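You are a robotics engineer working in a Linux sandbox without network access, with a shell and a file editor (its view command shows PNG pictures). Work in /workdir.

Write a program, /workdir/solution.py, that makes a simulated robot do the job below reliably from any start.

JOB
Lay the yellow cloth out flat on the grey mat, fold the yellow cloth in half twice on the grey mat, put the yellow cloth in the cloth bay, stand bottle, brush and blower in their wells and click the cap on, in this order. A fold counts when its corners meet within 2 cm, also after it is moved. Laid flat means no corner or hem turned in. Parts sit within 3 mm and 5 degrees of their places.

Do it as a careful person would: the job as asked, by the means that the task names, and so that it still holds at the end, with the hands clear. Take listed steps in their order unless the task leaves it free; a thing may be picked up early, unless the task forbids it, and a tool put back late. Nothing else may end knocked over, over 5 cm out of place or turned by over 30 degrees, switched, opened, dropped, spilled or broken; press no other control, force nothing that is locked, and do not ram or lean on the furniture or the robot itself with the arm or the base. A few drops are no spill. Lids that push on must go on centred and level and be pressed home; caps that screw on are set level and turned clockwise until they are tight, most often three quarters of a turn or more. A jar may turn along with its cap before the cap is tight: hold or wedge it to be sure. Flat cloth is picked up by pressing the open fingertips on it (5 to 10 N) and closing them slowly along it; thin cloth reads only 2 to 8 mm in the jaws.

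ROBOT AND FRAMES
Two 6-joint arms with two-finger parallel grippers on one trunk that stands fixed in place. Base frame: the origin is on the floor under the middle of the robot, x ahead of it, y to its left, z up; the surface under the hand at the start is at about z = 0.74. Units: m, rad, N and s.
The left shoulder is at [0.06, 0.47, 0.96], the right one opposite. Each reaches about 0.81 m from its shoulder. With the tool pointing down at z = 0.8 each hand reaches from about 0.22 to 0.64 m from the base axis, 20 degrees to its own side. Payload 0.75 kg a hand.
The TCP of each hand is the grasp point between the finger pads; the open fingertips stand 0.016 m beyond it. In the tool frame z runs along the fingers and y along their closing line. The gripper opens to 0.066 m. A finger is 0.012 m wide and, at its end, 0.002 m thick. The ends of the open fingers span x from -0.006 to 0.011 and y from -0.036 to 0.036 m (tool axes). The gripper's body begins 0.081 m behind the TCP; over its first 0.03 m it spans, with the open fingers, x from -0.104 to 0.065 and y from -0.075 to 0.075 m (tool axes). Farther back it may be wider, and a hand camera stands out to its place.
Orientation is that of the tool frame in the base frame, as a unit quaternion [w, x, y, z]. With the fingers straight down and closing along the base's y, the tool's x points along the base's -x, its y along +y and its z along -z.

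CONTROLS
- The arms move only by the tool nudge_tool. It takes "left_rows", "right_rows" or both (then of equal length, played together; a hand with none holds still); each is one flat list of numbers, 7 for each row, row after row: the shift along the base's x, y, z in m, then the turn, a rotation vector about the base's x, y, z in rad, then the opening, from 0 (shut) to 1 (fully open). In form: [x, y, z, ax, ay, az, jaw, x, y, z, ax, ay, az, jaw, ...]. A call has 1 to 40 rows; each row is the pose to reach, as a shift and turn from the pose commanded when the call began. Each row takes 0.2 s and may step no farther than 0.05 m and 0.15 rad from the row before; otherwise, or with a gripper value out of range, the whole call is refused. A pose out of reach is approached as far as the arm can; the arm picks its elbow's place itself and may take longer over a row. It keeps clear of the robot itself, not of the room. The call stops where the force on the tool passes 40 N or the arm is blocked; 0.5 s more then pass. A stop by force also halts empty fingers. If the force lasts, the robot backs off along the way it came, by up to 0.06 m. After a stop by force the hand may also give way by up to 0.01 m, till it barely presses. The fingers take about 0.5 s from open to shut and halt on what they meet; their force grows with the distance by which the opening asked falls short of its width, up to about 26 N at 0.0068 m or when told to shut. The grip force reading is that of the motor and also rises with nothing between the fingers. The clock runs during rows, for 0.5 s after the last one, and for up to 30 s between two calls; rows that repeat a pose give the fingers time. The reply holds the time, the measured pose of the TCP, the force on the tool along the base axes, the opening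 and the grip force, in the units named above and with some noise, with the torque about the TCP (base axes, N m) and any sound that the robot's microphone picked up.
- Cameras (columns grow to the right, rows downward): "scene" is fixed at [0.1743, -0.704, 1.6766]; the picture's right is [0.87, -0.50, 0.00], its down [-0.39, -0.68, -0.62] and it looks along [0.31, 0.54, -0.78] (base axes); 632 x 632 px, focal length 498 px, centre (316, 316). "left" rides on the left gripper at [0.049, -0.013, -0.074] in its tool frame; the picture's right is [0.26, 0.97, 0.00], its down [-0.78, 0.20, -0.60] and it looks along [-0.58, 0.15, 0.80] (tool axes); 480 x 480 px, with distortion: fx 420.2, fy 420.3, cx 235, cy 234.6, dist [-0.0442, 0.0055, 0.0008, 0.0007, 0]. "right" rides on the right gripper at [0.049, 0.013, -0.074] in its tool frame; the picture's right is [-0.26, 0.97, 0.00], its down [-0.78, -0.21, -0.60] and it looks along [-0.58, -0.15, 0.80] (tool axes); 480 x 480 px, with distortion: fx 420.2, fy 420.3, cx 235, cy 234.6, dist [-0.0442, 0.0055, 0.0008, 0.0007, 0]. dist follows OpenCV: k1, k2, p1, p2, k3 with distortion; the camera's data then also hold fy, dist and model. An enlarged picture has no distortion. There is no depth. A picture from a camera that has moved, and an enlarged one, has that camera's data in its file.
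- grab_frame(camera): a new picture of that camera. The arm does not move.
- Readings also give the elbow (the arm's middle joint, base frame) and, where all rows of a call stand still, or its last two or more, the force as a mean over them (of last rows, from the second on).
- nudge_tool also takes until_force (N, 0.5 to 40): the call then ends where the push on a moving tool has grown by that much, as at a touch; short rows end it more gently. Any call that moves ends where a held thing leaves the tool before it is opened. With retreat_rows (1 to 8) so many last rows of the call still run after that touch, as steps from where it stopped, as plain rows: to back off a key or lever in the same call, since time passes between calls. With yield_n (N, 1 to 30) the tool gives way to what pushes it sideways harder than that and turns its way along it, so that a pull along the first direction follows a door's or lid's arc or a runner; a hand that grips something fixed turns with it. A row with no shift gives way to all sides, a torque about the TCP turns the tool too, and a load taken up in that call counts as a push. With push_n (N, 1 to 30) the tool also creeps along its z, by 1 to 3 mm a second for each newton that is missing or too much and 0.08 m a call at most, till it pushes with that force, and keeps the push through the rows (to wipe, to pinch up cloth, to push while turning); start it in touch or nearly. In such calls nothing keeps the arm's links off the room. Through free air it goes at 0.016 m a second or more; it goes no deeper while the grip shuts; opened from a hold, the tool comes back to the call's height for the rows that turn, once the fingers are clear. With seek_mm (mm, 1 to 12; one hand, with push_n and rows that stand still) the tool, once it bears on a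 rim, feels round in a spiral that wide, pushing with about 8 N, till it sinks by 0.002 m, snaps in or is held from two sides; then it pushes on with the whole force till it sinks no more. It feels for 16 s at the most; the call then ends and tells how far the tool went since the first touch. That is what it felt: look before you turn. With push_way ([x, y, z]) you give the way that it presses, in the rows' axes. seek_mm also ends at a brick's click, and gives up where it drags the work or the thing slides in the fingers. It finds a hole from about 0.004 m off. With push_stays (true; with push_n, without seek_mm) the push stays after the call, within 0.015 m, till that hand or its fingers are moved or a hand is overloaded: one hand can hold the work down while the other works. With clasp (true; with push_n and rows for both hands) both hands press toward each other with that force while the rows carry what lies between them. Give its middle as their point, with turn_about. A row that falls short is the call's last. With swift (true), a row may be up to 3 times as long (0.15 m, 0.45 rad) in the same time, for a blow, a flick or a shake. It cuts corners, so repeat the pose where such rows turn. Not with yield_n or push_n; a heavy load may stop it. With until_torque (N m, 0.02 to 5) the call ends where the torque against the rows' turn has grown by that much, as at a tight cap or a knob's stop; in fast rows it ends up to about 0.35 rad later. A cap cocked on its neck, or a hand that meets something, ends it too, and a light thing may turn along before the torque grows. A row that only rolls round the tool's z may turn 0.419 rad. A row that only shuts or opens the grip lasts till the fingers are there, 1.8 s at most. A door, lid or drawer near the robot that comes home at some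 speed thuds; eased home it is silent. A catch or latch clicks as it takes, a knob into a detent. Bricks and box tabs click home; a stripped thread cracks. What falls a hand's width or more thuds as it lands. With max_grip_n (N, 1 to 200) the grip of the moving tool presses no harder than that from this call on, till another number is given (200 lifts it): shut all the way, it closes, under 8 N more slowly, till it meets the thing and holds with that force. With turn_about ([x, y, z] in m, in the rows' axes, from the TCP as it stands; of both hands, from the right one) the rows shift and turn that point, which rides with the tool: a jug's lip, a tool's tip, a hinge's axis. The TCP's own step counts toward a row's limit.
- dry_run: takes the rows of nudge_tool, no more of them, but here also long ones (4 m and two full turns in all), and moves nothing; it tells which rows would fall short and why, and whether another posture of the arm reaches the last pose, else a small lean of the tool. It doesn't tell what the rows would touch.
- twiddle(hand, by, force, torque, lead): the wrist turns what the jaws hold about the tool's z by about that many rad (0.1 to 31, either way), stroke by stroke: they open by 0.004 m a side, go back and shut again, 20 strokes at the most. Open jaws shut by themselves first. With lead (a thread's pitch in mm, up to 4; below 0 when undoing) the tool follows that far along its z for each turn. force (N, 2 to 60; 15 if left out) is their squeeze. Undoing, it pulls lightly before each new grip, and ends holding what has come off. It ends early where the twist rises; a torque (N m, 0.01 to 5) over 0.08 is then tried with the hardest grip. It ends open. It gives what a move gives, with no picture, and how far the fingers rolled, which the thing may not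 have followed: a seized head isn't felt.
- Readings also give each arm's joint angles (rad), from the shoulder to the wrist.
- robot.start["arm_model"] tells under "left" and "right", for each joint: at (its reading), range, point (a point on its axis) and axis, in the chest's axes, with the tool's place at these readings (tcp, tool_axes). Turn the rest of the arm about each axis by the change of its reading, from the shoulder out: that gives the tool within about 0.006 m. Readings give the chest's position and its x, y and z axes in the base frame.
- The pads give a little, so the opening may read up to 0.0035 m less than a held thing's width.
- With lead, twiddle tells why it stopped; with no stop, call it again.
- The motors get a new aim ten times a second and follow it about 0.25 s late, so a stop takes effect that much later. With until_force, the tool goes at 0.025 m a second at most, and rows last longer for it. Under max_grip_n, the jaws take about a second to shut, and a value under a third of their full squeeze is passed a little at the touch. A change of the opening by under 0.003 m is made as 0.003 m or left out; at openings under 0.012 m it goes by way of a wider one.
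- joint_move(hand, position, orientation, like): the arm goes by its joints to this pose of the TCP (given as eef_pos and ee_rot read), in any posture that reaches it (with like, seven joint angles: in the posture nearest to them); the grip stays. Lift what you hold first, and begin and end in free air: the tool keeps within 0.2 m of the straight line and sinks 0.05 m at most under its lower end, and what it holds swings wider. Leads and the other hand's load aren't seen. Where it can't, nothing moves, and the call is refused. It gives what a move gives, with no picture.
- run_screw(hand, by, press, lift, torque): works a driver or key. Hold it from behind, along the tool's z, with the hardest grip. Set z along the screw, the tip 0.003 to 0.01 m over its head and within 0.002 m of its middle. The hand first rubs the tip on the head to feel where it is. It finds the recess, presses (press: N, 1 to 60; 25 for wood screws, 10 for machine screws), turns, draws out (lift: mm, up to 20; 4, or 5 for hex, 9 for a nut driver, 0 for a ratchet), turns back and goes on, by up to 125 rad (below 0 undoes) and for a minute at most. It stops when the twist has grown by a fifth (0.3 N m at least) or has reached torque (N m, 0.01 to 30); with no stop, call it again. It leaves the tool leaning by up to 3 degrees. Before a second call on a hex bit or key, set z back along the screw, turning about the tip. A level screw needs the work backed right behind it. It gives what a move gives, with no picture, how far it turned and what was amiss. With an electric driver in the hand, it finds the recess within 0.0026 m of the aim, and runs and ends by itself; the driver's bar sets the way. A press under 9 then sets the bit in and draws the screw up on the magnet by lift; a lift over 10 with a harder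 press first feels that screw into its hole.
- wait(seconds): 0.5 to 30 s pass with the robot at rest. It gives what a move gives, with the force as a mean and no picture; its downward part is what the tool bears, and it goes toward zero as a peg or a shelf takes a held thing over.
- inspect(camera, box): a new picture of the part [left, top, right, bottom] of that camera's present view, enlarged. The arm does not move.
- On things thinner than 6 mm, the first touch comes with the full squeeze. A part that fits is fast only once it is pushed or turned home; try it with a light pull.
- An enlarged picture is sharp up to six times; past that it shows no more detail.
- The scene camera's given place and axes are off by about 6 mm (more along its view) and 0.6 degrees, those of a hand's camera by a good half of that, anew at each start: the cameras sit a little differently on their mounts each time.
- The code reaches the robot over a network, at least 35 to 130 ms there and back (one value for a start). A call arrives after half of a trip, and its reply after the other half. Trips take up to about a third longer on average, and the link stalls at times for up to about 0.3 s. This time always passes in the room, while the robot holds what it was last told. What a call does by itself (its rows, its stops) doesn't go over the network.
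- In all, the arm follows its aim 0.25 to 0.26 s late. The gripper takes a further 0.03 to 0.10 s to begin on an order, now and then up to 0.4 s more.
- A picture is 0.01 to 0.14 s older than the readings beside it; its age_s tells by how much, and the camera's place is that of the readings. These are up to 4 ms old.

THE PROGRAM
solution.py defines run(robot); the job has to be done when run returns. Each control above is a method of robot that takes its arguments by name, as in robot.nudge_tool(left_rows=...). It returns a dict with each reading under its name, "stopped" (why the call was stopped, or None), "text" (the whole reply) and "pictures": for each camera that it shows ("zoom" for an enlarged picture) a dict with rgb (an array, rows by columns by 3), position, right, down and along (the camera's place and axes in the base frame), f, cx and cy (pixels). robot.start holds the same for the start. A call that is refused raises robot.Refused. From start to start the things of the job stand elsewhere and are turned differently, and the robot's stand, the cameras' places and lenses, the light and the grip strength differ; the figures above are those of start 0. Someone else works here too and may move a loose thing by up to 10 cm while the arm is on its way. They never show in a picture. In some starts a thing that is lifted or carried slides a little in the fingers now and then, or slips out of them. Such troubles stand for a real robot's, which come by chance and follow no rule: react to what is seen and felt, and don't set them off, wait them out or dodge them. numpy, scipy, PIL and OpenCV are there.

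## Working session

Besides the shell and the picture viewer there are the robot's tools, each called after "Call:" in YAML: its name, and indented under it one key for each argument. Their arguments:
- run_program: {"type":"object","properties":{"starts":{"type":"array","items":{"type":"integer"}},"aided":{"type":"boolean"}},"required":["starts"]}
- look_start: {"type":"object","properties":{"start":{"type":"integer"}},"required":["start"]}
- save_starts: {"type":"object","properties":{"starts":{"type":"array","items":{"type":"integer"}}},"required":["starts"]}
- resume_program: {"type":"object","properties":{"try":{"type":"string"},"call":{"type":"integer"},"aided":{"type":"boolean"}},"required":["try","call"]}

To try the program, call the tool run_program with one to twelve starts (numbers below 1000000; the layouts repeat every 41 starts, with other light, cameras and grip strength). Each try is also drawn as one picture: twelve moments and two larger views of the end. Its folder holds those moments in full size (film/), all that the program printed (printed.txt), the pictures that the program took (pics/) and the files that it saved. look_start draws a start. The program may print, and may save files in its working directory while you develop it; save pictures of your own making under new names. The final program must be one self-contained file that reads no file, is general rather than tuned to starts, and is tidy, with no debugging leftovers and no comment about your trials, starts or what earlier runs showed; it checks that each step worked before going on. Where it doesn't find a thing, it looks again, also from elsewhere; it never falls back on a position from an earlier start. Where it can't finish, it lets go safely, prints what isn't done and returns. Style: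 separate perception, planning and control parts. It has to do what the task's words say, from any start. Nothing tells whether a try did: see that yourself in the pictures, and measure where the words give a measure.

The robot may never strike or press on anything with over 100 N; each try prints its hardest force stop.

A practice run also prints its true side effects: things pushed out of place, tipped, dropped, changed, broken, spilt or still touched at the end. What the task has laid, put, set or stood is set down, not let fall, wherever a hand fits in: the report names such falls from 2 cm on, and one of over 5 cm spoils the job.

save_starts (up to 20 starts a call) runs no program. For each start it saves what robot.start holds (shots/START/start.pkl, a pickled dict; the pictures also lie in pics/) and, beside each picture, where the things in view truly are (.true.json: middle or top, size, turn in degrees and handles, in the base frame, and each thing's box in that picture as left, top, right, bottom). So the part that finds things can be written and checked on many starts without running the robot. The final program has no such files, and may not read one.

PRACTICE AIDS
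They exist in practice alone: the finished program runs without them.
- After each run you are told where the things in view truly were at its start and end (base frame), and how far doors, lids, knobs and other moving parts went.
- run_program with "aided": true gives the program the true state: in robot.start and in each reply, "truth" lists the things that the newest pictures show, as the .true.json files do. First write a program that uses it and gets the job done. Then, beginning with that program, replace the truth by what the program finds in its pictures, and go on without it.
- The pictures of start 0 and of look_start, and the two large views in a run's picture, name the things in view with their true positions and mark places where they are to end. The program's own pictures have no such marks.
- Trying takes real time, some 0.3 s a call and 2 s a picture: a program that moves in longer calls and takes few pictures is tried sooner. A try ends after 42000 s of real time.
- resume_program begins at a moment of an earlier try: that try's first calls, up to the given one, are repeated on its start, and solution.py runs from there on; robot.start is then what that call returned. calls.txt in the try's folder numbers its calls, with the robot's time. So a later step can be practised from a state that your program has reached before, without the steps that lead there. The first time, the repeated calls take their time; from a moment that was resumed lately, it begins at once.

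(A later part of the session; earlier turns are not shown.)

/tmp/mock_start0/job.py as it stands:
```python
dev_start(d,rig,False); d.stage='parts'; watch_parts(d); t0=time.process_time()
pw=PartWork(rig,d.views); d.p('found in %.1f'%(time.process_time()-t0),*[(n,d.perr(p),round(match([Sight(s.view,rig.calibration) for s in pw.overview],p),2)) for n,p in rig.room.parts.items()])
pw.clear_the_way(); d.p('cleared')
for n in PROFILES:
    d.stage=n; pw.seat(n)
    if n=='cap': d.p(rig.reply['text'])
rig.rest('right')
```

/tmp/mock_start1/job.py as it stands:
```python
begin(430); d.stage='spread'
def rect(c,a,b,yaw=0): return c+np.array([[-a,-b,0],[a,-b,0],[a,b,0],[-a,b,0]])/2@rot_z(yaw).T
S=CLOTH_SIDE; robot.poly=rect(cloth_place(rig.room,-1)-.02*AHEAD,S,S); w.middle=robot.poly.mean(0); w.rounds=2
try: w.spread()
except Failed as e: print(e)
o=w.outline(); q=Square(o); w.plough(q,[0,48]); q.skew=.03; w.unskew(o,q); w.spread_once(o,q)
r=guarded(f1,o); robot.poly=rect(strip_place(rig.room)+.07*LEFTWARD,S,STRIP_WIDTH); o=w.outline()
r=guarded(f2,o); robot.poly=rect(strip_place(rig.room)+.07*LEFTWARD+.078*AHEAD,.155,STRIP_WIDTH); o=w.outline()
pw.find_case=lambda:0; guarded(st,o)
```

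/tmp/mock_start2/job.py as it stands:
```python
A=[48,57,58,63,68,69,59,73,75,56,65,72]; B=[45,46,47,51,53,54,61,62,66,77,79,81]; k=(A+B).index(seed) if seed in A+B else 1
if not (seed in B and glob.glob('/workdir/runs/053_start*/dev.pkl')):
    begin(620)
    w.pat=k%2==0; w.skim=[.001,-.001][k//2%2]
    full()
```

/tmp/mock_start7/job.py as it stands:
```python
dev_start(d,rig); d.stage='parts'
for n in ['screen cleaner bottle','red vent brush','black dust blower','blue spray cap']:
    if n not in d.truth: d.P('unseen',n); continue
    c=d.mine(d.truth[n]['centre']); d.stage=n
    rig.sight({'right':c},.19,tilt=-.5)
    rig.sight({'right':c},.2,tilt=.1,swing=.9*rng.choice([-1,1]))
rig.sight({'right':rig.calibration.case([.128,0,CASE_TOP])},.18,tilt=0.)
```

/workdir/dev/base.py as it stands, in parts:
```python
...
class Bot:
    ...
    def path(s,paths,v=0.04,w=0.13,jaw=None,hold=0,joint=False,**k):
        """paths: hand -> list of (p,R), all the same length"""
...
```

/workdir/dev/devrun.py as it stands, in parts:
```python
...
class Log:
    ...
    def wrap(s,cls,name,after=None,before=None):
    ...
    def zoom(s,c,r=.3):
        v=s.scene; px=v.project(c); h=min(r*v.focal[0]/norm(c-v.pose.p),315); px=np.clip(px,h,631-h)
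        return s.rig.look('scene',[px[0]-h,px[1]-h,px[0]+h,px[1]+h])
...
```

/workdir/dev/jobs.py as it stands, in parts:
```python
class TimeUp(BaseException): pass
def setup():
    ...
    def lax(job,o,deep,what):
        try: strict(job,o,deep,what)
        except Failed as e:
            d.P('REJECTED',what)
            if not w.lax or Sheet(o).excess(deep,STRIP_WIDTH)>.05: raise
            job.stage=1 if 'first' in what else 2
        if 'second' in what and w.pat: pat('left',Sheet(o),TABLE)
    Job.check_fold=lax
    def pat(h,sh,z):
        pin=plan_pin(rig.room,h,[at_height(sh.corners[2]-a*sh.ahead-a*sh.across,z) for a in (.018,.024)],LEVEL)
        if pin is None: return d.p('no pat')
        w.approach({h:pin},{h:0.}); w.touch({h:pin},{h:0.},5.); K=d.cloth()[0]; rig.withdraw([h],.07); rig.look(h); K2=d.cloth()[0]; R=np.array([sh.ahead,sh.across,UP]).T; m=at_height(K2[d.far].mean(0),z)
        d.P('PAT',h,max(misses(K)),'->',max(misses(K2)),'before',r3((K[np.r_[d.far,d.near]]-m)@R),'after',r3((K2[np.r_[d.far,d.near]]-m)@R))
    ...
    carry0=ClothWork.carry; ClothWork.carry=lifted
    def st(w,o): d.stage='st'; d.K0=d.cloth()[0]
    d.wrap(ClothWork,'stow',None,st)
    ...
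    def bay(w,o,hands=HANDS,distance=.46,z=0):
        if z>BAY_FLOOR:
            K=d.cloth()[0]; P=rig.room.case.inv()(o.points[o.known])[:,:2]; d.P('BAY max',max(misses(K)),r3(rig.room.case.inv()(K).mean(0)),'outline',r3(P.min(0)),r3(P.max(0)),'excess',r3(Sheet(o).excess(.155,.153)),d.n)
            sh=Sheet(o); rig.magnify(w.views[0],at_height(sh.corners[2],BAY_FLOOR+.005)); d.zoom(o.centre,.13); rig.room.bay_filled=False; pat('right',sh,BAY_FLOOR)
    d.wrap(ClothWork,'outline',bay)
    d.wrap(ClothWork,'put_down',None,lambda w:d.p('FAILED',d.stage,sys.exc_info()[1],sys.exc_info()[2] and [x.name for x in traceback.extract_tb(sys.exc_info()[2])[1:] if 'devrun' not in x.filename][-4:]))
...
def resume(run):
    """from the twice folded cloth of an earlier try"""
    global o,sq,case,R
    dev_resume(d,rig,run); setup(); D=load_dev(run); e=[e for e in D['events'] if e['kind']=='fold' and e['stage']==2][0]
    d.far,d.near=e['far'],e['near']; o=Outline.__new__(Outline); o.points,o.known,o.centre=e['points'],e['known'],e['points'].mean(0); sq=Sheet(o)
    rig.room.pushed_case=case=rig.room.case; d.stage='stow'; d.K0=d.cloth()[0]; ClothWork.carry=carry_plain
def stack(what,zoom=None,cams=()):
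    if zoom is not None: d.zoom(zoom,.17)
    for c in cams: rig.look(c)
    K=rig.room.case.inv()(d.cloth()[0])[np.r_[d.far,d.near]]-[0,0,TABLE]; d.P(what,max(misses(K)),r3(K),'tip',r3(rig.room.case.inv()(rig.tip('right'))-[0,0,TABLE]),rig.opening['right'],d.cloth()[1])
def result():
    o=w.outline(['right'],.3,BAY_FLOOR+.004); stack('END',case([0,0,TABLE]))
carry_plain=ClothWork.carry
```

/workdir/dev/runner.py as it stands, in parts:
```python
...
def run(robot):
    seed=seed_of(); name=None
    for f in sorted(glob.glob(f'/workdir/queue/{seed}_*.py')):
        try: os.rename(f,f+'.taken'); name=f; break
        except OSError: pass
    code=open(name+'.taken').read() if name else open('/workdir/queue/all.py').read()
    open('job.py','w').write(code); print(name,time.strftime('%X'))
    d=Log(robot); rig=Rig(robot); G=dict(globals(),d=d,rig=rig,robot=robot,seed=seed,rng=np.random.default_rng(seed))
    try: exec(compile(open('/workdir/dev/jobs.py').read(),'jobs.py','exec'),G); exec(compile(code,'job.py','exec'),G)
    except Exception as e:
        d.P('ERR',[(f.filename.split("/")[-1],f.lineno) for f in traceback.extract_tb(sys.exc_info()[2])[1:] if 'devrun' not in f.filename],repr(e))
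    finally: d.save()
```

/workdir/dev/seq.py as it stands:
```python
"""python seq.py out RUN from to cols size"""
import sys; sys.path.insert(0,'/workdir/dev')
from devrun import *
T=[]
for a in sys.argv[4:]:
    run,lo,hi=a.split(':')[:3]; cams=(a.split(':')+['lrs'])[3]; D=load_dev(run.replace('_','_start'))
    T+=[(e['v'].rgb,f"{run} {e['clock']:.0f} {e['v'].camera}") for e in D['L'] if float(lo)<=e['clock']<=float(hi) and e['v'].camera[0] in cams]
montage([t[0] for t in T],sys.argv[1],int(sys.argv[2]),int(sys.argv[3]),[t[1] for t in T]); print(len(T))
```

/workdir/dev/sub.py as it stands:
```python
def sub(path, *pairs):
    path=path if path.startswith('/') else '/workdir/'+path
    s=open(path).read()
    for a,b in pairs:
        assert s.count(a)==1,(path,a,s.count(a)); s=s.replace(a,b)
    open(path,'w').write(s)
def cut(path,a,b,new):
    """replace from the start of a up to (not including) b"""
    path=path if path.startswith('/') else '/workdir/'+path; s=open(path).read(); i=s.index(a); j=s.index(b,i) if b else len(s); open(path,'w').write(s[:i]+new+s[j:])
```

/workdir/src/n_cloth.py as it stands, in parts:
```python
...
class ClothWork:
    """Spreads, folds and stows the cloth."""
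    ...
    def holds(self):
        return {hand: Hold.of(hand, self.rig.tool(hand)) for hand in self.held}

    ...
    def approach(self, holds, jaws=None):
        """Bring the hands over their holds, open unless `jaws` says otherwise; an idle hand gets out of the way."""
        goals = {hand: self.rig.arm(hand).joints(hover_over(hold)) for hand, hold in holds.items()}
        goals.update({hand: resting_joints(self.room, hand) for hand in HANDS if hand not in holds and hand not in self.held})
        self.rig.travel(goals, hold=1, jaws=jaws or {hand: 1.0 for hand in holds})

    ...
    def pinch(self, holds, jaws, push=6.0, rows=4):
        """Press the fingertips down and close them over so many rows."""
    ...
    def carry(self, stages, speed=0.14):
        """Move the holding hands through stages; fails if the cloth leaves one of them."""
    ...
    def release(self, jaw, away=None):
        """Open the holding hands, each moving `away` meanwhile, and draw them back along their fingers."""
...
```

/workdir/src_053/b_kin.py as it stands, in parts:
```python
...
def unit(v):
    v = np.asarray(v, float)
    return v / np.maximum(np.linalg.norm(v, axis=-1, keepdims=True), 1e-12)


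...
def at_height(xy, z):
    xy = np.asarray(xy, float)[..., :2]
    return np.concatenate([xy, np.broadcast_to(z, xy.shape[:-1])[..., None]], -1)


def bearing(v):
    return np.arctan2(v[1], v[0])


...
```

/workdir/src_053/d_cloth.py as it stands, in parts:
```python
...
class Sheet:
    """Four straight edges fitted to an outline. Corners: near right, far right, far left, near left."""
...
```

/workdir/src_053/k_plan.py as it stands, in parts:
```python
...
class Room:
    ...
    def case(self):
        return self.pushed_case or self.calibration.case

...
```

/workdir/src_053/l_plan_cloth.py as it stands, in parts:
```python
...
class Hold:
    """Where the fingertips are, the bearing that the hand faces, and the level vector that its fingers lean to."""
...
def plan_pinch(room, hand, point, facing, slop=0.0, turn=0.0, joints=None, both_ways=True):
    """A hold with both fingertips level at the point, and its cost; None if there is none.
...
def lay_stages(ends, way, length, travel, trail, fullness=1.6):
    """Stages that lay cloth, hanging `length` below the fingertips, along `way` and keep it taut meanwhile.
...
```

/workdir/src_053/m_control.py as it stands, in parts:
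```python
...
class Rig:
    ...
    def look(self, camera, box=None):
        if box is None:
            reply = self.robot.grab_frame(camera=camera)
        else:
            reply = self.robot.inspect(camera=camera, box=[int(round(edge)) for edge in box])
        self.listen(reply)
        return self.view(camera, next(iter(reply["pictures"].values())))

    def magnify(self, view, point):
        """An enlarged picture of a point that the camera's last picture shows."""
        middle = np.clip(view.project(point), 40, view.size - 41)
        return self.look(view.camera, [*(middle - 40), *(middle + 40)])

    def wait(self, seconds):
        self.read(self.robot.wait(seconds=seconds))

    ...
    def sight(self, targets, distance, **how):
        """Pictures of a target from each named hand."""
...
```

View /tmp/a.png

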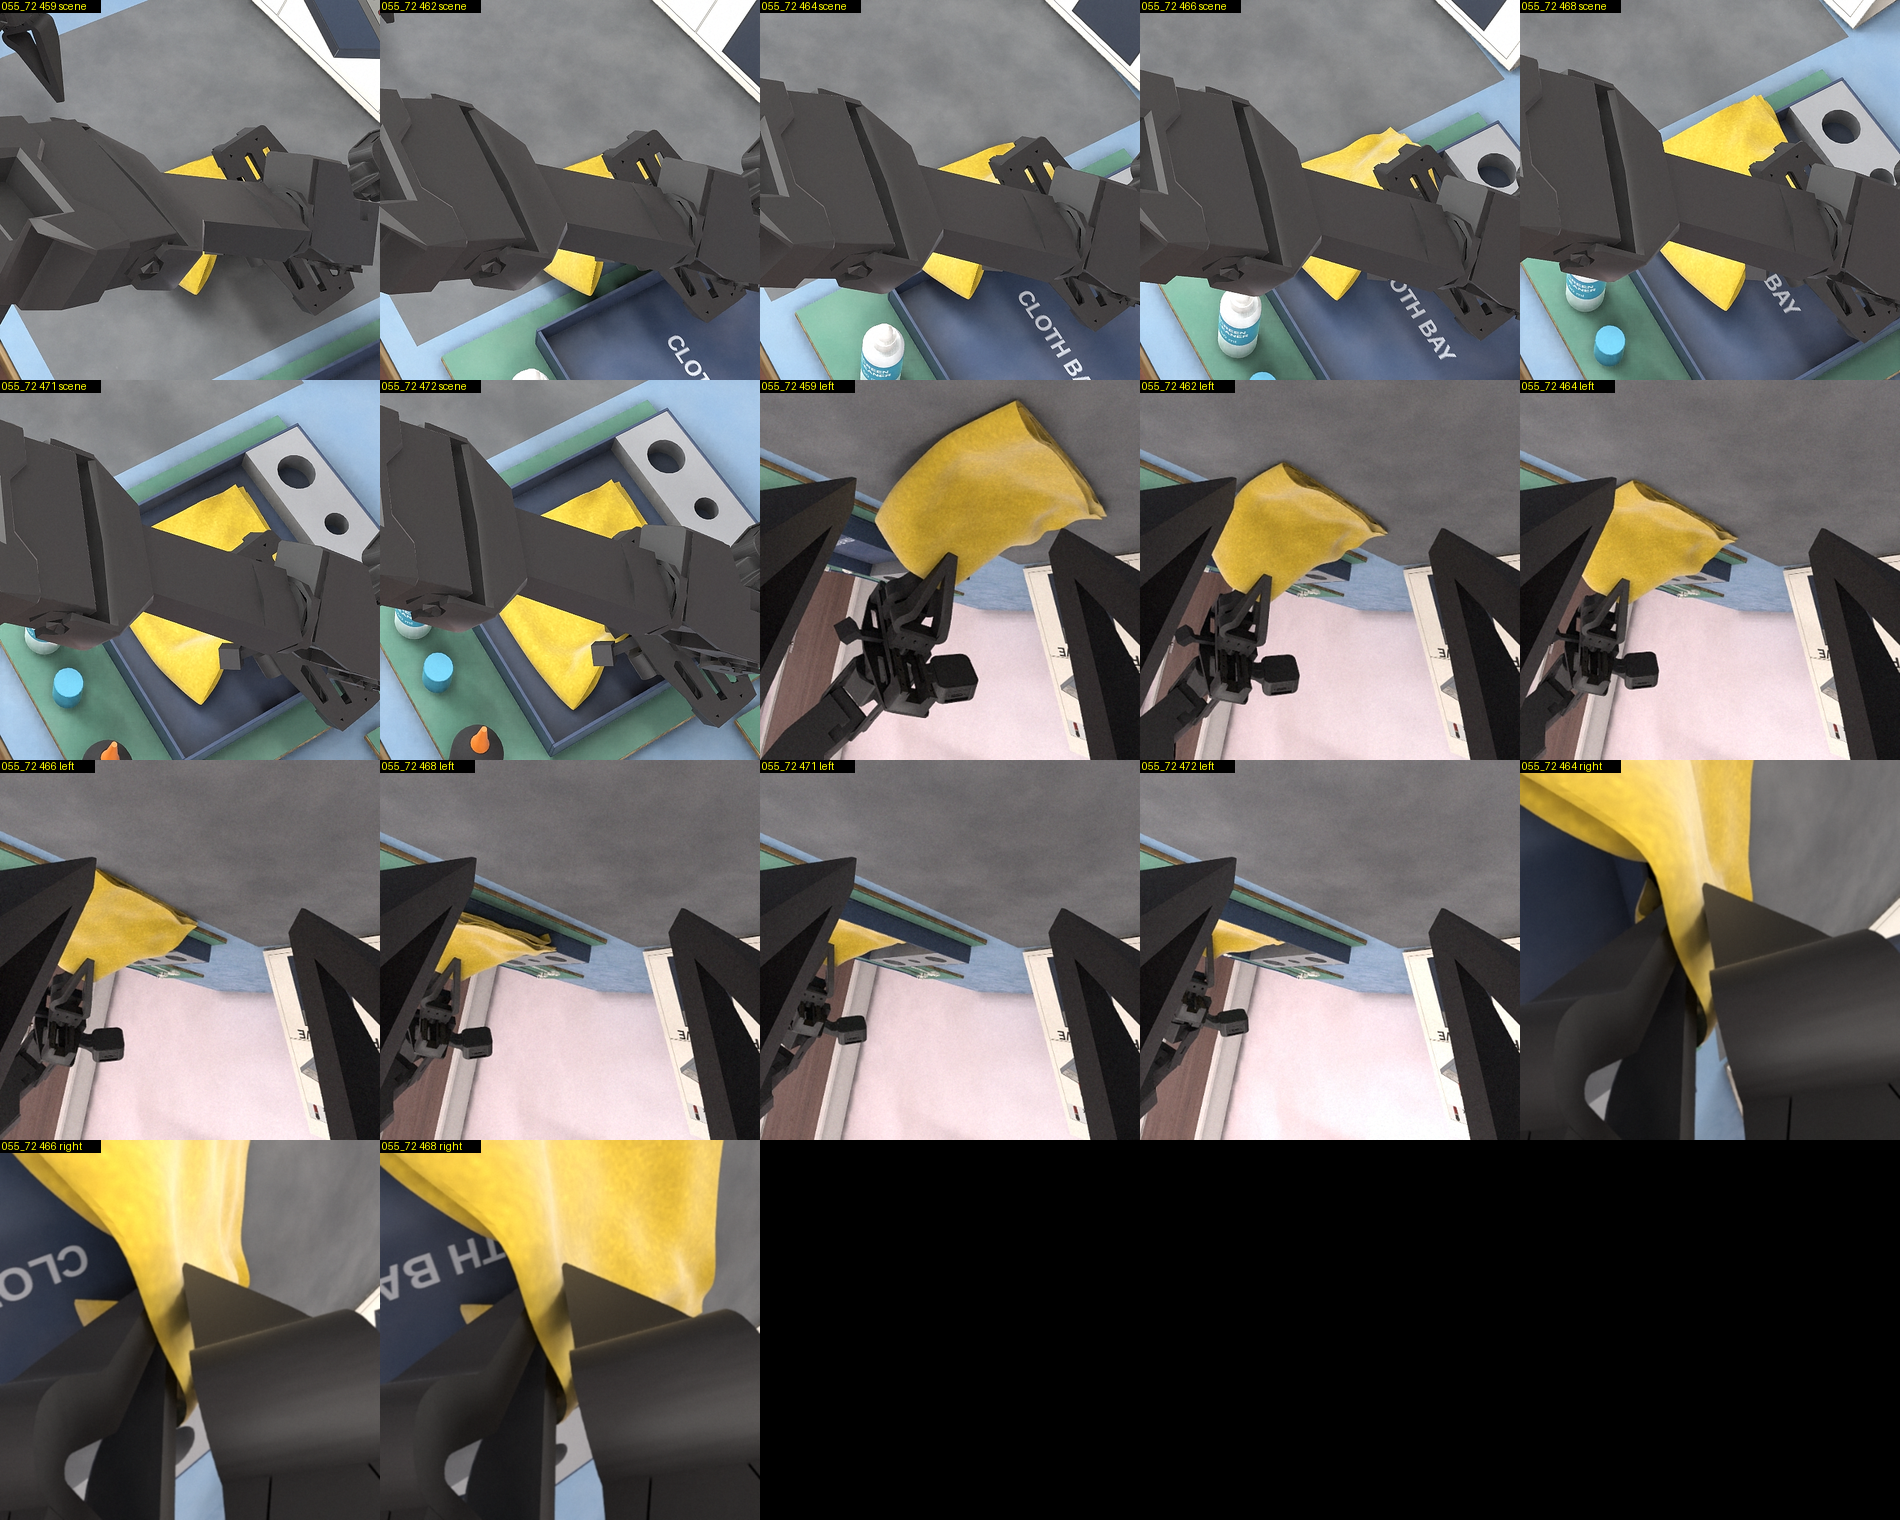

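```bash
cd /workdir; python - <<'E'
import sys; sys.path.insert(0,'dev')
from sub import *
sub('dev/jobs.py',("""            sh=Sheet(o); rig.magnify(w.views[0],at_height(sh.corners[2],BAY_FLOOR+.005)); d.zoom(o.centre,.13); rig.room.bay_filled=False; pat('right',sh,BAY_FLOOR)
""",""),("        if 'second' in what and w.pat: pat('left',Sheet(o),TABLE)\n",""))
cut('dev/jobs.py',"    def pat(h,sh,z):","    def st(w,o)","")
sub('dev/jobs.py',("; ClothWork.carry=carry_plain",""),("carry_plain=ClothWork.carry\n",""))
E
cat > queue/72_a.py <<'E'
resume('053_start72')
diag=unit(sq.ahead+sq.across); corner=sq.corners[2]; depth=.036
hold=plan_pinch(rig.room,'right',corner-depth*diag+.003*UP,bearing(diag),.3)[0]; d.P('lean',r3(hold.lean),hold.facing)
w.approach({'right':hold}); rig.look('right')
w.pinch({'right':hold},{'right':.044/JAW_SPAN}); stack('pinched',corner,('right',))
way=unit(case.r[:,0]+case.r[:,1]); L=.222-depth
end=Hold(case([.08,.08,BAY_FLOOR+.008])-depth*way,hold.facing+wrap(bearing(way)-bearing(diag)))
S=lay_stages({'right':end},way,L,L+.01,.3,1.6); top=S[0]['right']
w.carry([{'right':hold.at(hold.tip+.05*UP-.005*diag)},{'right':top.at(at_height(hold.tip-.08*diag,top.tip[2]+.02))}],.1); stack('lifted',rig.tip('right')-.08*UP)
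w.carry([{'right':top.at(case([0,0,top.tip[2]+.02]))},S[0]],.14); rig.sight({'left':rig.tip('right')-.12*UP},.5); stack('hang',rig.tip('right')-.1*UP)
w.carry(S[1:5],.1); stack('mid',case([0,0,.78]),('left',))
w.carry(S[5:],.1); stack('down',case([0,0,.78]),('left',))
w.release(.5); w.middle=case([0,0,TABLE]); result()
E
```

```text
(no output)
```

Call:
resume_program:
  try: "053_start72"
  call: 278
  aided: true

```text
start 72: the program ran to its end; ended at 472 s after 27 calls; force stops 0; side effects: none; picture: runs/056_start72/film.png
truly, at the start (base frame, m): yellow cloth middle [0.53, 0.106, 0.759], its own corners [[0.414, 0.142, 0.749], [0.47, 0.065, 0.741], [0.617, 0.018, 0.744], [0.533, 0.207, 0.744]], 22% lying open; cloth bay top [0.473, -0.52, 0.752], turned -90.0 degrees; screen cleaner bottle middle [0.308, -0.429, 0.799], turned -64.0 degrees; red vent brush middle [0.333, -0.691, 0.75], turned -29.0 degrees; black dust blower middle [0.314, -0.6, 0.798], turned -56.0 degrees; blue spray cap middle [0.324, -0.526, 0.762], turned -151.0 degrees; cleaning board middle [0.467, -0.52, 0.744], turned -90.0 degrees; blue cleaning case middle [0.502, -0.52, 0.762], turned -90.0 degrees; leaflet middle [0.759, -0.146, 0.873], turned -82.0 degrees
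truly, at the end (base frame, m): yellow cloth middle [0.449, -0.538, 0.771], its own corners [[0.461, -0.458, 0.754], [0.366, -0.457, 0.779], [0.553, -0.453, 0.753], [0.519, -0.441, 0.753]], 25% lying open; grey mat top [0.485, -0.17, 0.74], turned -90.0 degrees; cloth bay top [0.473, -0.52, 0.752], turned -90.0 degrees; screen cleaner bottle middle [0.331, -0.475, 0.799], turned -65.0 degrees; red vent brush middle [0.333, -0.691, 0.75], turned -29.0 degrees; black dust blower middle [0.314, -0.6, 0.798], turned -56.0 degrees; blue spray cap middle [0.324, -0.526, 0.762], turned -151.0 degrees; cleaning board middle [0.467, -0.52, 0.744], turned -90.0 degrees; blue cleaning case middle [0.502, -0.52, 0.762], turned -90.0 degrees; white lead plug middle [0.596, -0.693, 0.752], turned 0.0 degrees; grey lead plug middle [0.583, -0.753, 0.752], turned -2.0 degrees; blue lead plug middle [0.553, -0.808, 0.752], turned -4.0 degrees; white lead middle [0.69, -0.693, 0.751]; grey lead middle [0.69, -0.753, 0.751]; lead board middle [0.69, -0.748, 0.744], turned -90.0 degrees; blue lead middle [0.69, -0.808, 0.75]
/workdir/queue/72_a.py 05:08:36
[429] lean [344, 363, 0] 0.8130724373294117
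[448] pinched 22 [[107, 520, 7], [108, 505, 16], [105, 504, 22], [95, 518, 22]] tip [87, 496, 8] 0.0031 0.23
[452] lifted 261 [[65, 504, 2], [50, 441, 241], [45, 437, 253], [37, 454, 244]] tip [25, 427, 242] 0.003 0.12
[457] hang 264 [[-88, 67, 37], [-22, 52, 13], [-63, -73, 242], [-76, -56, 234]] tip [-84, -84, 239] 0.003 0.19
[460] mid 183 [[-103, 63, 40], [-10, 56, 14], [9, -2, 170], [-4, 14, 159]] tip [-14, -12, 169] 0.003 0.23
[463] down 185 [[-107, 63, 39], [-10, 62, 14], [77, 65, 17], [50, 81, 14]] tip [56, 54, 22] 0.003 0.24
[472] BAY max 189 [2, 68, 760] outline [-133, -130] [80, 77] excess 103 26
[472] END 189 [[-107, 63, 39], [-12, 62, 14], [80, 67, 13], [46, 79, 13]] tip [-64, -43, 194] 0.0659 0.25
real 451
```

```bash
cd /workdir/dev; python seq.py /tmp/a.png 5 380 056_72:430:600
```

```text
12
```

View /tmp/a.png

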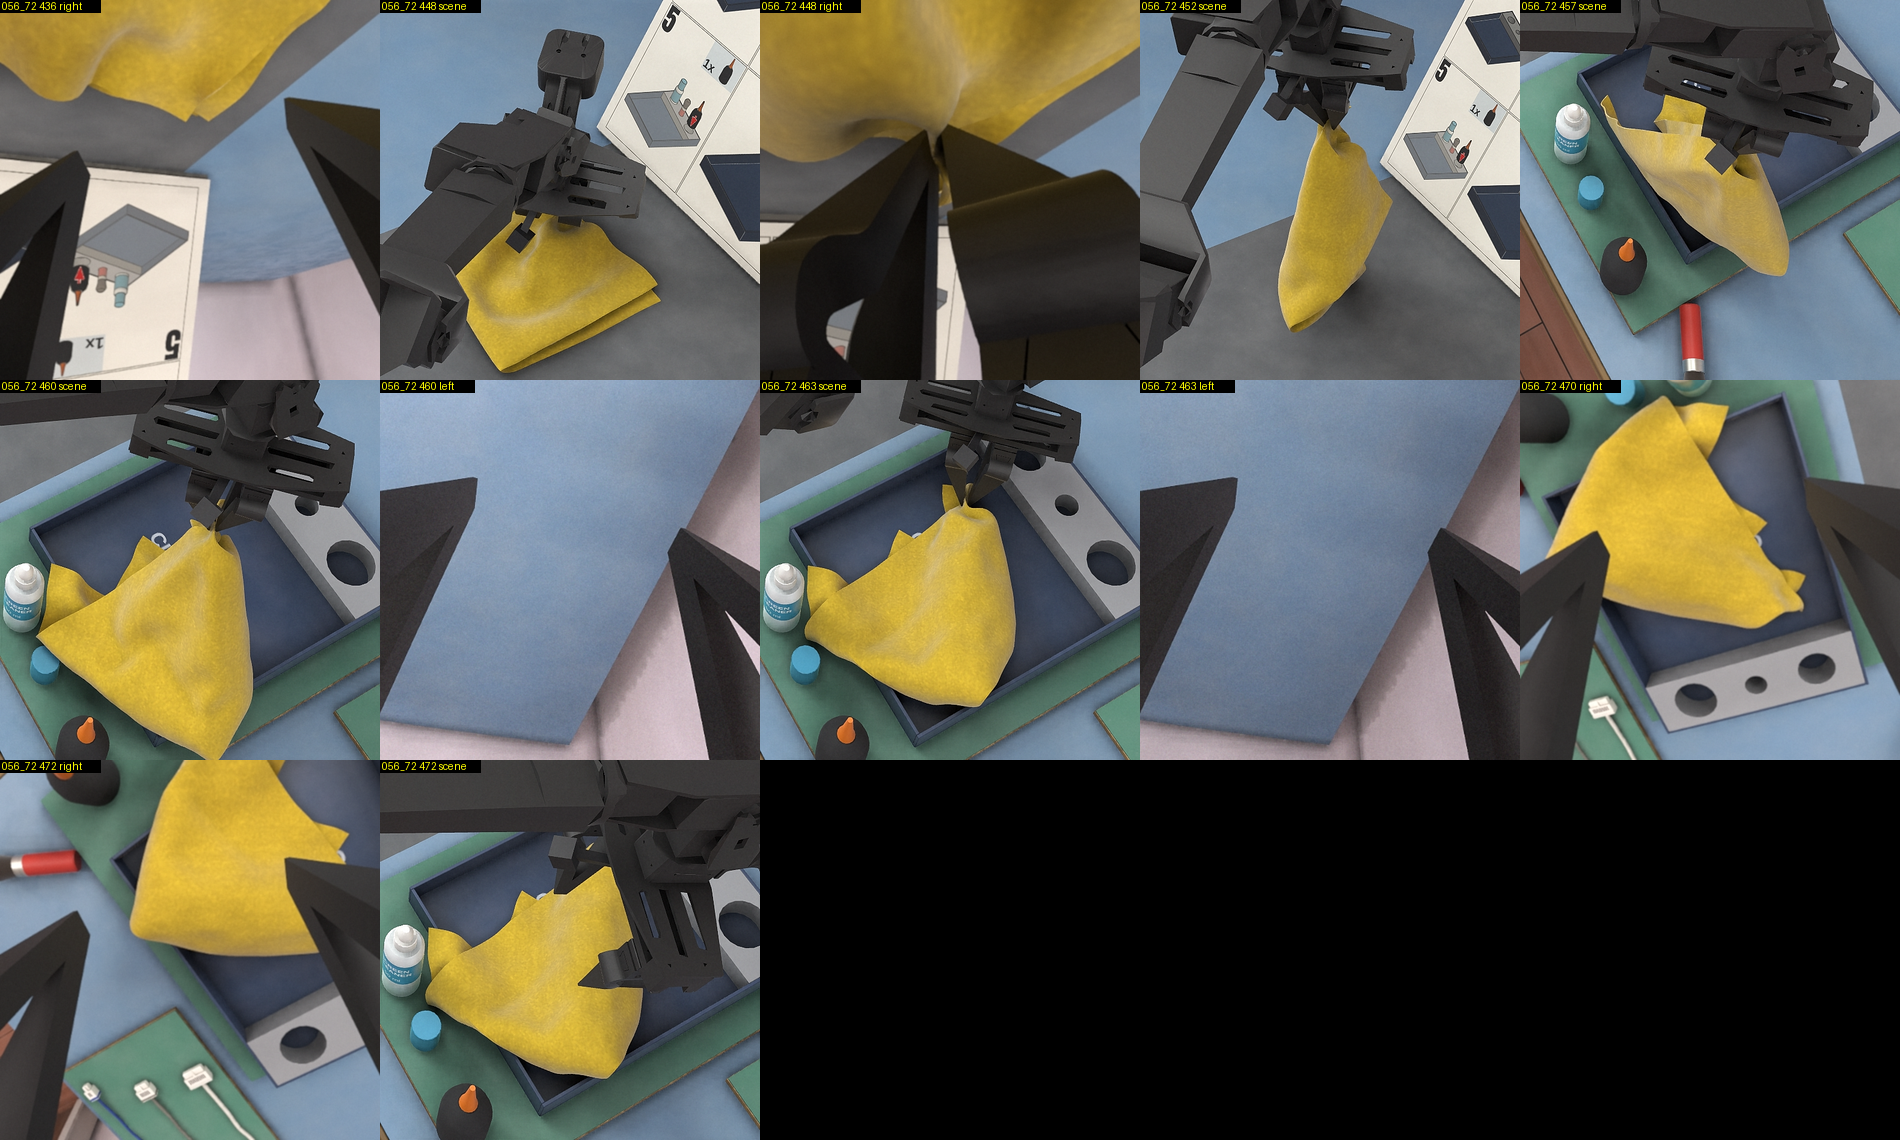

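```bash
cd /workdir; grep -n "" runs/055_start72/calls.txt | sed -n 290,300p | tr '\n' ';'; grep "clamped\|scooped" runs/055_start72/log.txt | cut -c1-120
cat >> dev/jobs.py <<'E'
def hang_lay(L=.133,extra=.012,full=1.6,last=-.05,lean0=0.,lean1=.5,x=-.003,pics=True):
    hold=w.holds()['right']; left=case.r[:,1]; facing=hold.facing+wrap(bearing(left)-bearing(sq.across))
    end=Hold(case([x,last,BAY_FLOOR+.012]),facing,lean0*left); S=lay_stages({'right':end},-left,L,L+extra,lean1-lean0,full); top=S[0]['right']; z=top.tip[2]+.005
    w.carry([{'right':hold.at(hold.tip+.04*UP,.6*sq.across)},{'right':hold.at(hold.tip+.02*sq.across+.09*UP,.3*sq.across)},{'right':hold.at(at_height(hold.tip+.08*sq.across,z),lean0*sq.across)}],.1)
    if pics: rig.sight({'left':rig.tip('right')-.1*UP},.3); stack('lifted',rig.tip('right')-.08*UP)
    w.carry([{'right':top.at(at_height(top.tip,z))},S[0]],.12); rig.wait(.6); stack('hang',rig.tip('right')-.1*UP if pics else None)
    if pics: w.carry(S[1:4],.08); stack('mid',case([0,0,.78]),('right',)); w.carry(S[4:],.08)
    else: w.carry(S[1:],.08)
    stack('down'); w.release(.35,{'right':-.006*left+.004*UP}); w.middle=case([0,0,TABLE]); result()
E
cat > queue/72_a.py <<'E'
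resume('053_start72'); w.held={'right':0.}; stack('start')
hang_lay()
E
```

```text
290:290 447.1 s nudge_tool;291:291 449.4 s nudge_tool;292:292 449.6 s grab_frame;293:293 451.7 s nudge_tool;294:294 451.8 s grab_frame;295:295 455.1 s nudge_tool;296:296 455.3 s grab_frame;297:297 456.7 s nudge_tool;298:298 459.2 s nudge_tool;299:299 459.4 s inspect;300:300 459.6 s grab_frame;[13 449] scooped right [502, -127, 751] 0.0036 ([[583, -12, 743], [582, -7, 743], [576, -16, 753], [576, -4, 749]], 0.24
[16 452] clamped square 0.0036 moved [[-1, -5, -1], [-1, -5, 0], [-4, 4, 0], [-1, -4, -2]]
[16 452] clamped 14 [[104, 512, 2], [106, 507, 3], [96, 509, 13], [98, 515, 8]] tip [27, 392, 10] 0.0036 0.25
```

```bash
cd /workdir; ls; ls queue | tail -20; cat queue/72_a.py; wc -l src/*.py dev/jobs.py
```

```text
dev
pics
queue
runs
shots
solution.py
src
src_048
src_049
src_051
src_052
src_053
start0
3_a.py.taken
72_a.py
72_a.py.taken
all.py
resume('053_start72'); w.held={'right':0.}; stack('start')
hang_lay()
    57 src/a_head.py
   180 src/b_kin.py
   458 src/c_calib.py
   222 src/d_cloth.py
   353 src/e_parts.py
   155 src/k_plan.py
   398 src/l_plan_cloth.py
   111 src/l_plan_parts.py
   224 src/m_control.py
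   539 src/n_cloth.py
   273 src/o_parts.py
    49 src/p_survey.py
    95 src/q_job.py
    96 dev/jobs.py
  3210 total
```

```bash
cd /workdir; cat dev/jobs.py; cat dev/runner.py
```

```text
class TimeUp(BaseException): pass
def setup():
    global w
    robot.rig=rig; watch_parts(d)
    w=d.work=ClothWork(rig); watch_cloth(d)
    w.beyond=-.007; w.wider=-.014; w.high=.014; w.taut=.002; w.low=.035; w.skim=.001; w.pat=False; w.lax=True; w.v={}
    def after(q,r,a): d.p('   true corners',[tuple(r3(np.array(corner_truth(q,p)))) for p in (0,16,32,48)])
    d.wrap(Square,'faults',after)
    def ears(w,r,q):
        d.events.append(dict(kind='ears',n=d.n,rim=q.rim,lack=q.lack,C=d.cloth()[0],angles=w.angles))
        d.p('   ears',r,[' '.join('%s%s'%(c[0],'-' if a is None else round(np.degrees(a))) for p,c,a in w.angles if p==k) for k in (0,16,32,48)])
    d.wrap(ClothWork,'turned_in',ears)
    d.wrap(Outline,'overlap',lambda o,r,e:d.p('overlap %.2f'%r,o.found and o.known.sum()))
    def spread0(w,*a): d.stage='spread'; d.t_spread=d.clock
    d.wrap(ClothWork,'spread',lambda w,o,*a:d.P('FLAT after %d'%(d.clock-d.t_spread),d.cloth()[1],*true_shape(d.cloth()[0]),d.n),spread0)
    def f1(w,o): d.stage='f1'; d.C0=d.cloth()[0]
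    def f1b(w,r,o): K=d.cloth()[0]; o=np.argsort(K[:,0]); d.far,d.near=[p[np.argsort(d.C0[p,0])] for p in (o[2:],o[:2])]
    d.wrap(ClothWork,'fold_first',f1b,f1)
    def f2(w,o): d.stage='f2'; d.sh=sh=Sheet(o); d.K0=d.cloth()[0]; d.R=np.array([sh.ahead,sh.across,UP]).T
    d.wrap(ClothWork,'fold_second',lambda w,r,o:d.P('f2',{a:r3(b) if not isinstance(b,bool) else b for a,b in w.v.items()}),f2)
    def show(what):
        K=d.cloth()[0]; m=K[d.far].mean(0)*[1,1,0]+[0,0,TABLE]; d.p(what,'far',r3((K[d.far]-m)@d.R),'near',r3((K[d.near]-m)@d.R),'near-tip',r3((K[d.near]-rig.tip('left'))@d.R),[rig.opening[h] for h in HANDS])
    def late(w,r,*a):
        rig.look('right'); show('late'); d.p('far end moved',r3((at_height((d.cloth()[0]-d.K0)[d.far].mean(0),0)+w.v['back']*d.sh.ahead)@d.R),'seen',r3(r@d.R))
    d.wrap(ClothWork,'creep',late)
    def down(w,*a): rig.look('left'); show('down')
    d.wrap(ClothWork,'let_out',lambda w,r,*a:(rig.look('left'),show('out')),down)
    def clamped(w,r,strip):
        rig.look('left'); K=d.cloth()[0]; d.p('clamped: near-seen',r3((K[d.near]-r[1])@d.R),'moved',r3((K-d.K0)[d.near]@d.R),'near-tip',r3((K[d.near]-rig.tip('left'))@d.R),rig.opening['left'])
    d.wrap(ClothWork,'clamp_corner',clamped)
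    def check(job,o,deep,what):
        sh=Sheet(o); K=d.cloth()[0]; R=np.array([sh.ahead,sh.across,UP]).T; info=('sheet',r3(sh.sides),r3(sh.ragged),'excess',r3(sh.excess(deep,STRIP_WIDTH)),d.n)
        d.events.append(dict(kind='fold',stage=job.stage,n=d.n,points=o.points,known=o.known,C=K,far=d.far,near=d.near))
        if job.stage==1: d.P('F1 far/near',*[r3((K[p[1]]-K[p[0]])@R) for p in (d.far,d.near)],*info)
        else:
            d.P('F2 max',max(misses(K)),'near-far',r3((K[d.near].mean(0)-K[d.far].mean(0))@R),*info); d.zoom(o.centre,.13)
            for v in w.views: rig.magnify(v,sh.corners[2])
    d.wrap(Job,'check_fold',None,check)
    strict=Job.check_fold
    def lax(job,o,deep,what):
        try: strict(job,o,deep,what)
        except Failed as e:
            d.P('REJECTED',what)
            if not w.lax or Sheet(o).excess(deep,STRIP_WIDTH)>.05: raise
            job.stage=1 if 'first' in what else 2
    Job.check_fold=lax
    def st(w,o): d.stage='st'; d.K0=d.cloth()[0]
    d.wrap(ClothWork,'stow',None,st)
    d.wrap(ClothWork,'clamp_square',lambda w,r,sq:(rig.look('right'),d.p('clamped square',rig.opening['right'],'moved',r3((d.cloth()[0]-d.K0)[np.r_[d.far,d.near]]))))
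    def bay(w,o,hands=HANDS,distance=.46,z=0):
        if z>BAY_FLOOR:
            K=d.cloth()[0]; P=rig.room.case.inv()(o.points[o.known])[:,:2]; d.P('BAY max',max(misses(K)),r3(rig.room.case.inv()(K).mean(0)),'outline',r3(P.min(0)),r3(P.max(0)),'excess',r3(Sheet(o).excess(.155,.153)),d.n)
    d.wrap(ClothWork,'outline',bay)
    d.wrap(ClothWork,'put_down',None,lambda w:d.p('FAILED',d.stage,sys.exc_info()[1],sys.exc_info()[2] and [x.name for x in traceback.extract_tb(sys.exc_info()[2])[1:] if 'devrun' not in x.filename][-4:]))
    def seat(pw,n): d.stage='parts'
    d.wrap(PartWork,'seat',None,seat)
def corner_truth(q,place):
    C=d.cloth()[0]; c=C[norm(C-q.rim[place]).argmin()]; return c[2]-TABLE,norm((c-q.rim[place])[:2])
def begin(limit):
    global pw,job
    def watch(rig,*a,**k):
        if d.clock>limit: raise TimeUp
    d.wrap(Rig,'send',None,watch)
    dev_start(d,rig,False); setup(); job=Job(robot); job.rig=rig
    job.parts=pw=PartWork(rig,d.views); job.cloth=w
def full():
    try:
        try:
            os.environ.get('MOCK') or pw.clear_the_way(); d.p('cleared')
            job.pack_cloth()
            for n in PROFILES: pw.seat(n)
            d.P('DONE',job.doubts)
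        except Failed as e: d.P('STOPPED',e)
        job.stand_clear()
    except TimeUp: d.P('TIME UP',d.stage)
def resume(run):
    """from the twice folded cloth of an earlier try"""
    global o,sq,case,R
    dev_resume(d,rig,run); setup(); D=load_dev(run); e=[e for e in D['events'] if e['kind']=='fold' and e['stage']==2][0]
    d.far,d.near=e['far'],e['near']; o=Outline.__new__(Outline); o.points,o.known,o.centre=e['points'],e['known'],e['points'].mean(0); sq=Sheet(o)
    rig.room.pushed_case=case=rig.room.case; d.stage='stow'; d.K0=d.cloth()[0]
def stack(what,zoom=None,cams=()):
    if zoom is not None: d.zoom(zoom,.17)
    for c in cams: rig.look(c)
    K=rig.room.case.inv()(d.cloth()[0])[np.r_[d.far,d.near]]-[0,0,TABLE]; d.P(what,max(misses(K)),r3(K),'tip',r3(rig.room.case.inv()(rig.tip('right'))-[0,0,TABLE]),rig.opening['right'],d.cloth()[1])
def result():
    o=w.outline(['right'],.3,BAY_FLOOR+.004); stack('END',case([0,0,TABLE]))
def hang_lay(L=.133,extra=.012,full=1.6,last=-.05,lean0=0.,lean1=.5,x=-.003,pics=True):
    hold=w.holds()['right']; left=case.r[:,1]; facing=hold.facing+wrap(bearing(left)-bearing(sq.across))
    end=Hold(case([x,last,BAY_FLOOR+.012]),facing,lean0*left); S=lay_stages({'right':end},-left,L,L+extra,lean1-lean0,full); top=S[0]['right']; z=top.tip[2]+.005
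    w.carry([{'right':hold.at(hold.tip+.04*UP,.6*sq.across)},{'right':hold.at(hold.tip+.02*sq.across+.09*UP,.3*sq.across)},{'right':hold.at(at_height(hold.tip+.08*sq.across,z),lean0*sq.across)}],.1)
    if pics: rig.sight({'left':rig.tip('right')-.1*UP},.3); stack('lifted',rig.tip('right')-.08*UP)
    w.carry([{'right':top.at(at_height(top.tip,z))},S[0]],.12); rig.wait(.6); stack('hang',rig.tip('right')-.1*UP if pics else None)
    if pics: w.carry(S[1:4],.08); stack('mid',case([0,0,.78]),('right',)); w.carry(S[4:],.08)
    else: w.carry(S[1:],.08)
    stack('down'); w.release(.35,{'right':-.006*left+.004*UP}); w.middle=case([0,0,TABLE]); result()
import sys; sys.path.insert(0,'/workdir/dev')
from devrun import *
def run(robot):
    seed=seed_of(); name=None
    for f in sorted(glob.glob(f'/workdir/queue/{seed}_*.py')):
        try: os.rename(f,f+'.taken'); name=f; break
        except OSError: pass
    code=open(name+'.taken').read() if name else open('/workdir/queue/all.py').read()
    open('job.py','w').write(code); print(name,time.strftime('%X'))
    d=Log(robot); rig=Rig(robot); G=dict(globals(),d=d,rig=rig,robot=robot,seed=seed,rng=np.random.default_rng(seed))
    try: exec(compile(open('/workdir/dev/jobs.py').read(),'jobs.py','exec'),G); exec(compile(code,'job.py','exec'),G)
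    except Exception as e:
        d.P('ERR',[(f.filename.split("/")[-1],f.lineno) for f in traceback.extract_tb(sys.exc_info()[2])[1:] if 'devrun' not in f.filename],repr(e))
    finally: d.save()
```

Call:
resume_program:
  try: "055_start72"
  call: 293
  aided: true

```text
start 72: the program ran to its end; ended at 458 s after 2 calls; force stops 0; side effects: screen cloth is still touched; picture: runs/057_start72/film.png
truly, at the start (base frame, m): yellow cloth middle [0.53, 0.106, 0.759], its own corners [[0.414, 0.142, 0.749], [0.47, 0.065, 0.741], [0.617, 0.018, 0.744], [0.533, 0.207, 0.744]], 22% lying open; cloth bay top [0.473, -0.52, 0.752], turned -90.0 degrees; screen cleaner bottle middle [0.308, -0.429, 0.799], turned -64.0 degrees; red vent brush middle [0.333, -0.691, 0.75], turned -29.0 degrees; black dust blower middle [0.314, -0.6, 0.798], turned -56.0 degrees; blue spray cap middle [0.324, -0.526, 0.762], turned -151.0 degrees; cleaning board middle [0.467, -0.52, 0.744], turned -90.0 degrees; blue cleaning case middle [0.502, -0.52, 0.762], turned -90.0 degrees; leaflet middle [0.759, -0.146, 0.873], turned -82.0 degrees
truly, at the end (base frame, m): yellow cloth middle [0.5, -0.051, 0.866], its own corners [[0.535, -0.069, 0.789], [0.529, -0.062, 0.782], [0.56, -0.037, 0.8], [0.548, -0.056, 0.79]], 11% lying open; grey mat top [0.485, -0.17, 0.74], turned -90.0 degrees; cloth bay top [0.473, -0.52, 0.752], turned -90.0 degrees; screen cleaner bottle middle [0.331, -0.475, 0.799], turned -65.0 degrees; red vent brush middle [0.333, -0.691, 0.75], turned -29.0 degrees; black dust blower middle [0.314, -0.6, 0.798], turned -56.0 degrees; blue spray cap middle [0.324, -0.526, 0.762], turned -151.0 degrees; leaflet middle [0.759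, -0.146, 0.873], turned -82.0 degrees
/workdir/queue/72_a.py 05:21:24
[452] start 14 [[104, 512, 2], [106, 507, 3], [96, 509, 13], [98, 515, 8]] tip [27, 392, 10] 0.0036 0.25
[458] ERR [('job.py', 2), ('jobs.py', 92), ('m_control.py', 209), ('m_control.py', 213), ('m_control.py', 181)] Failed('the arms have no free way')
real 91
```

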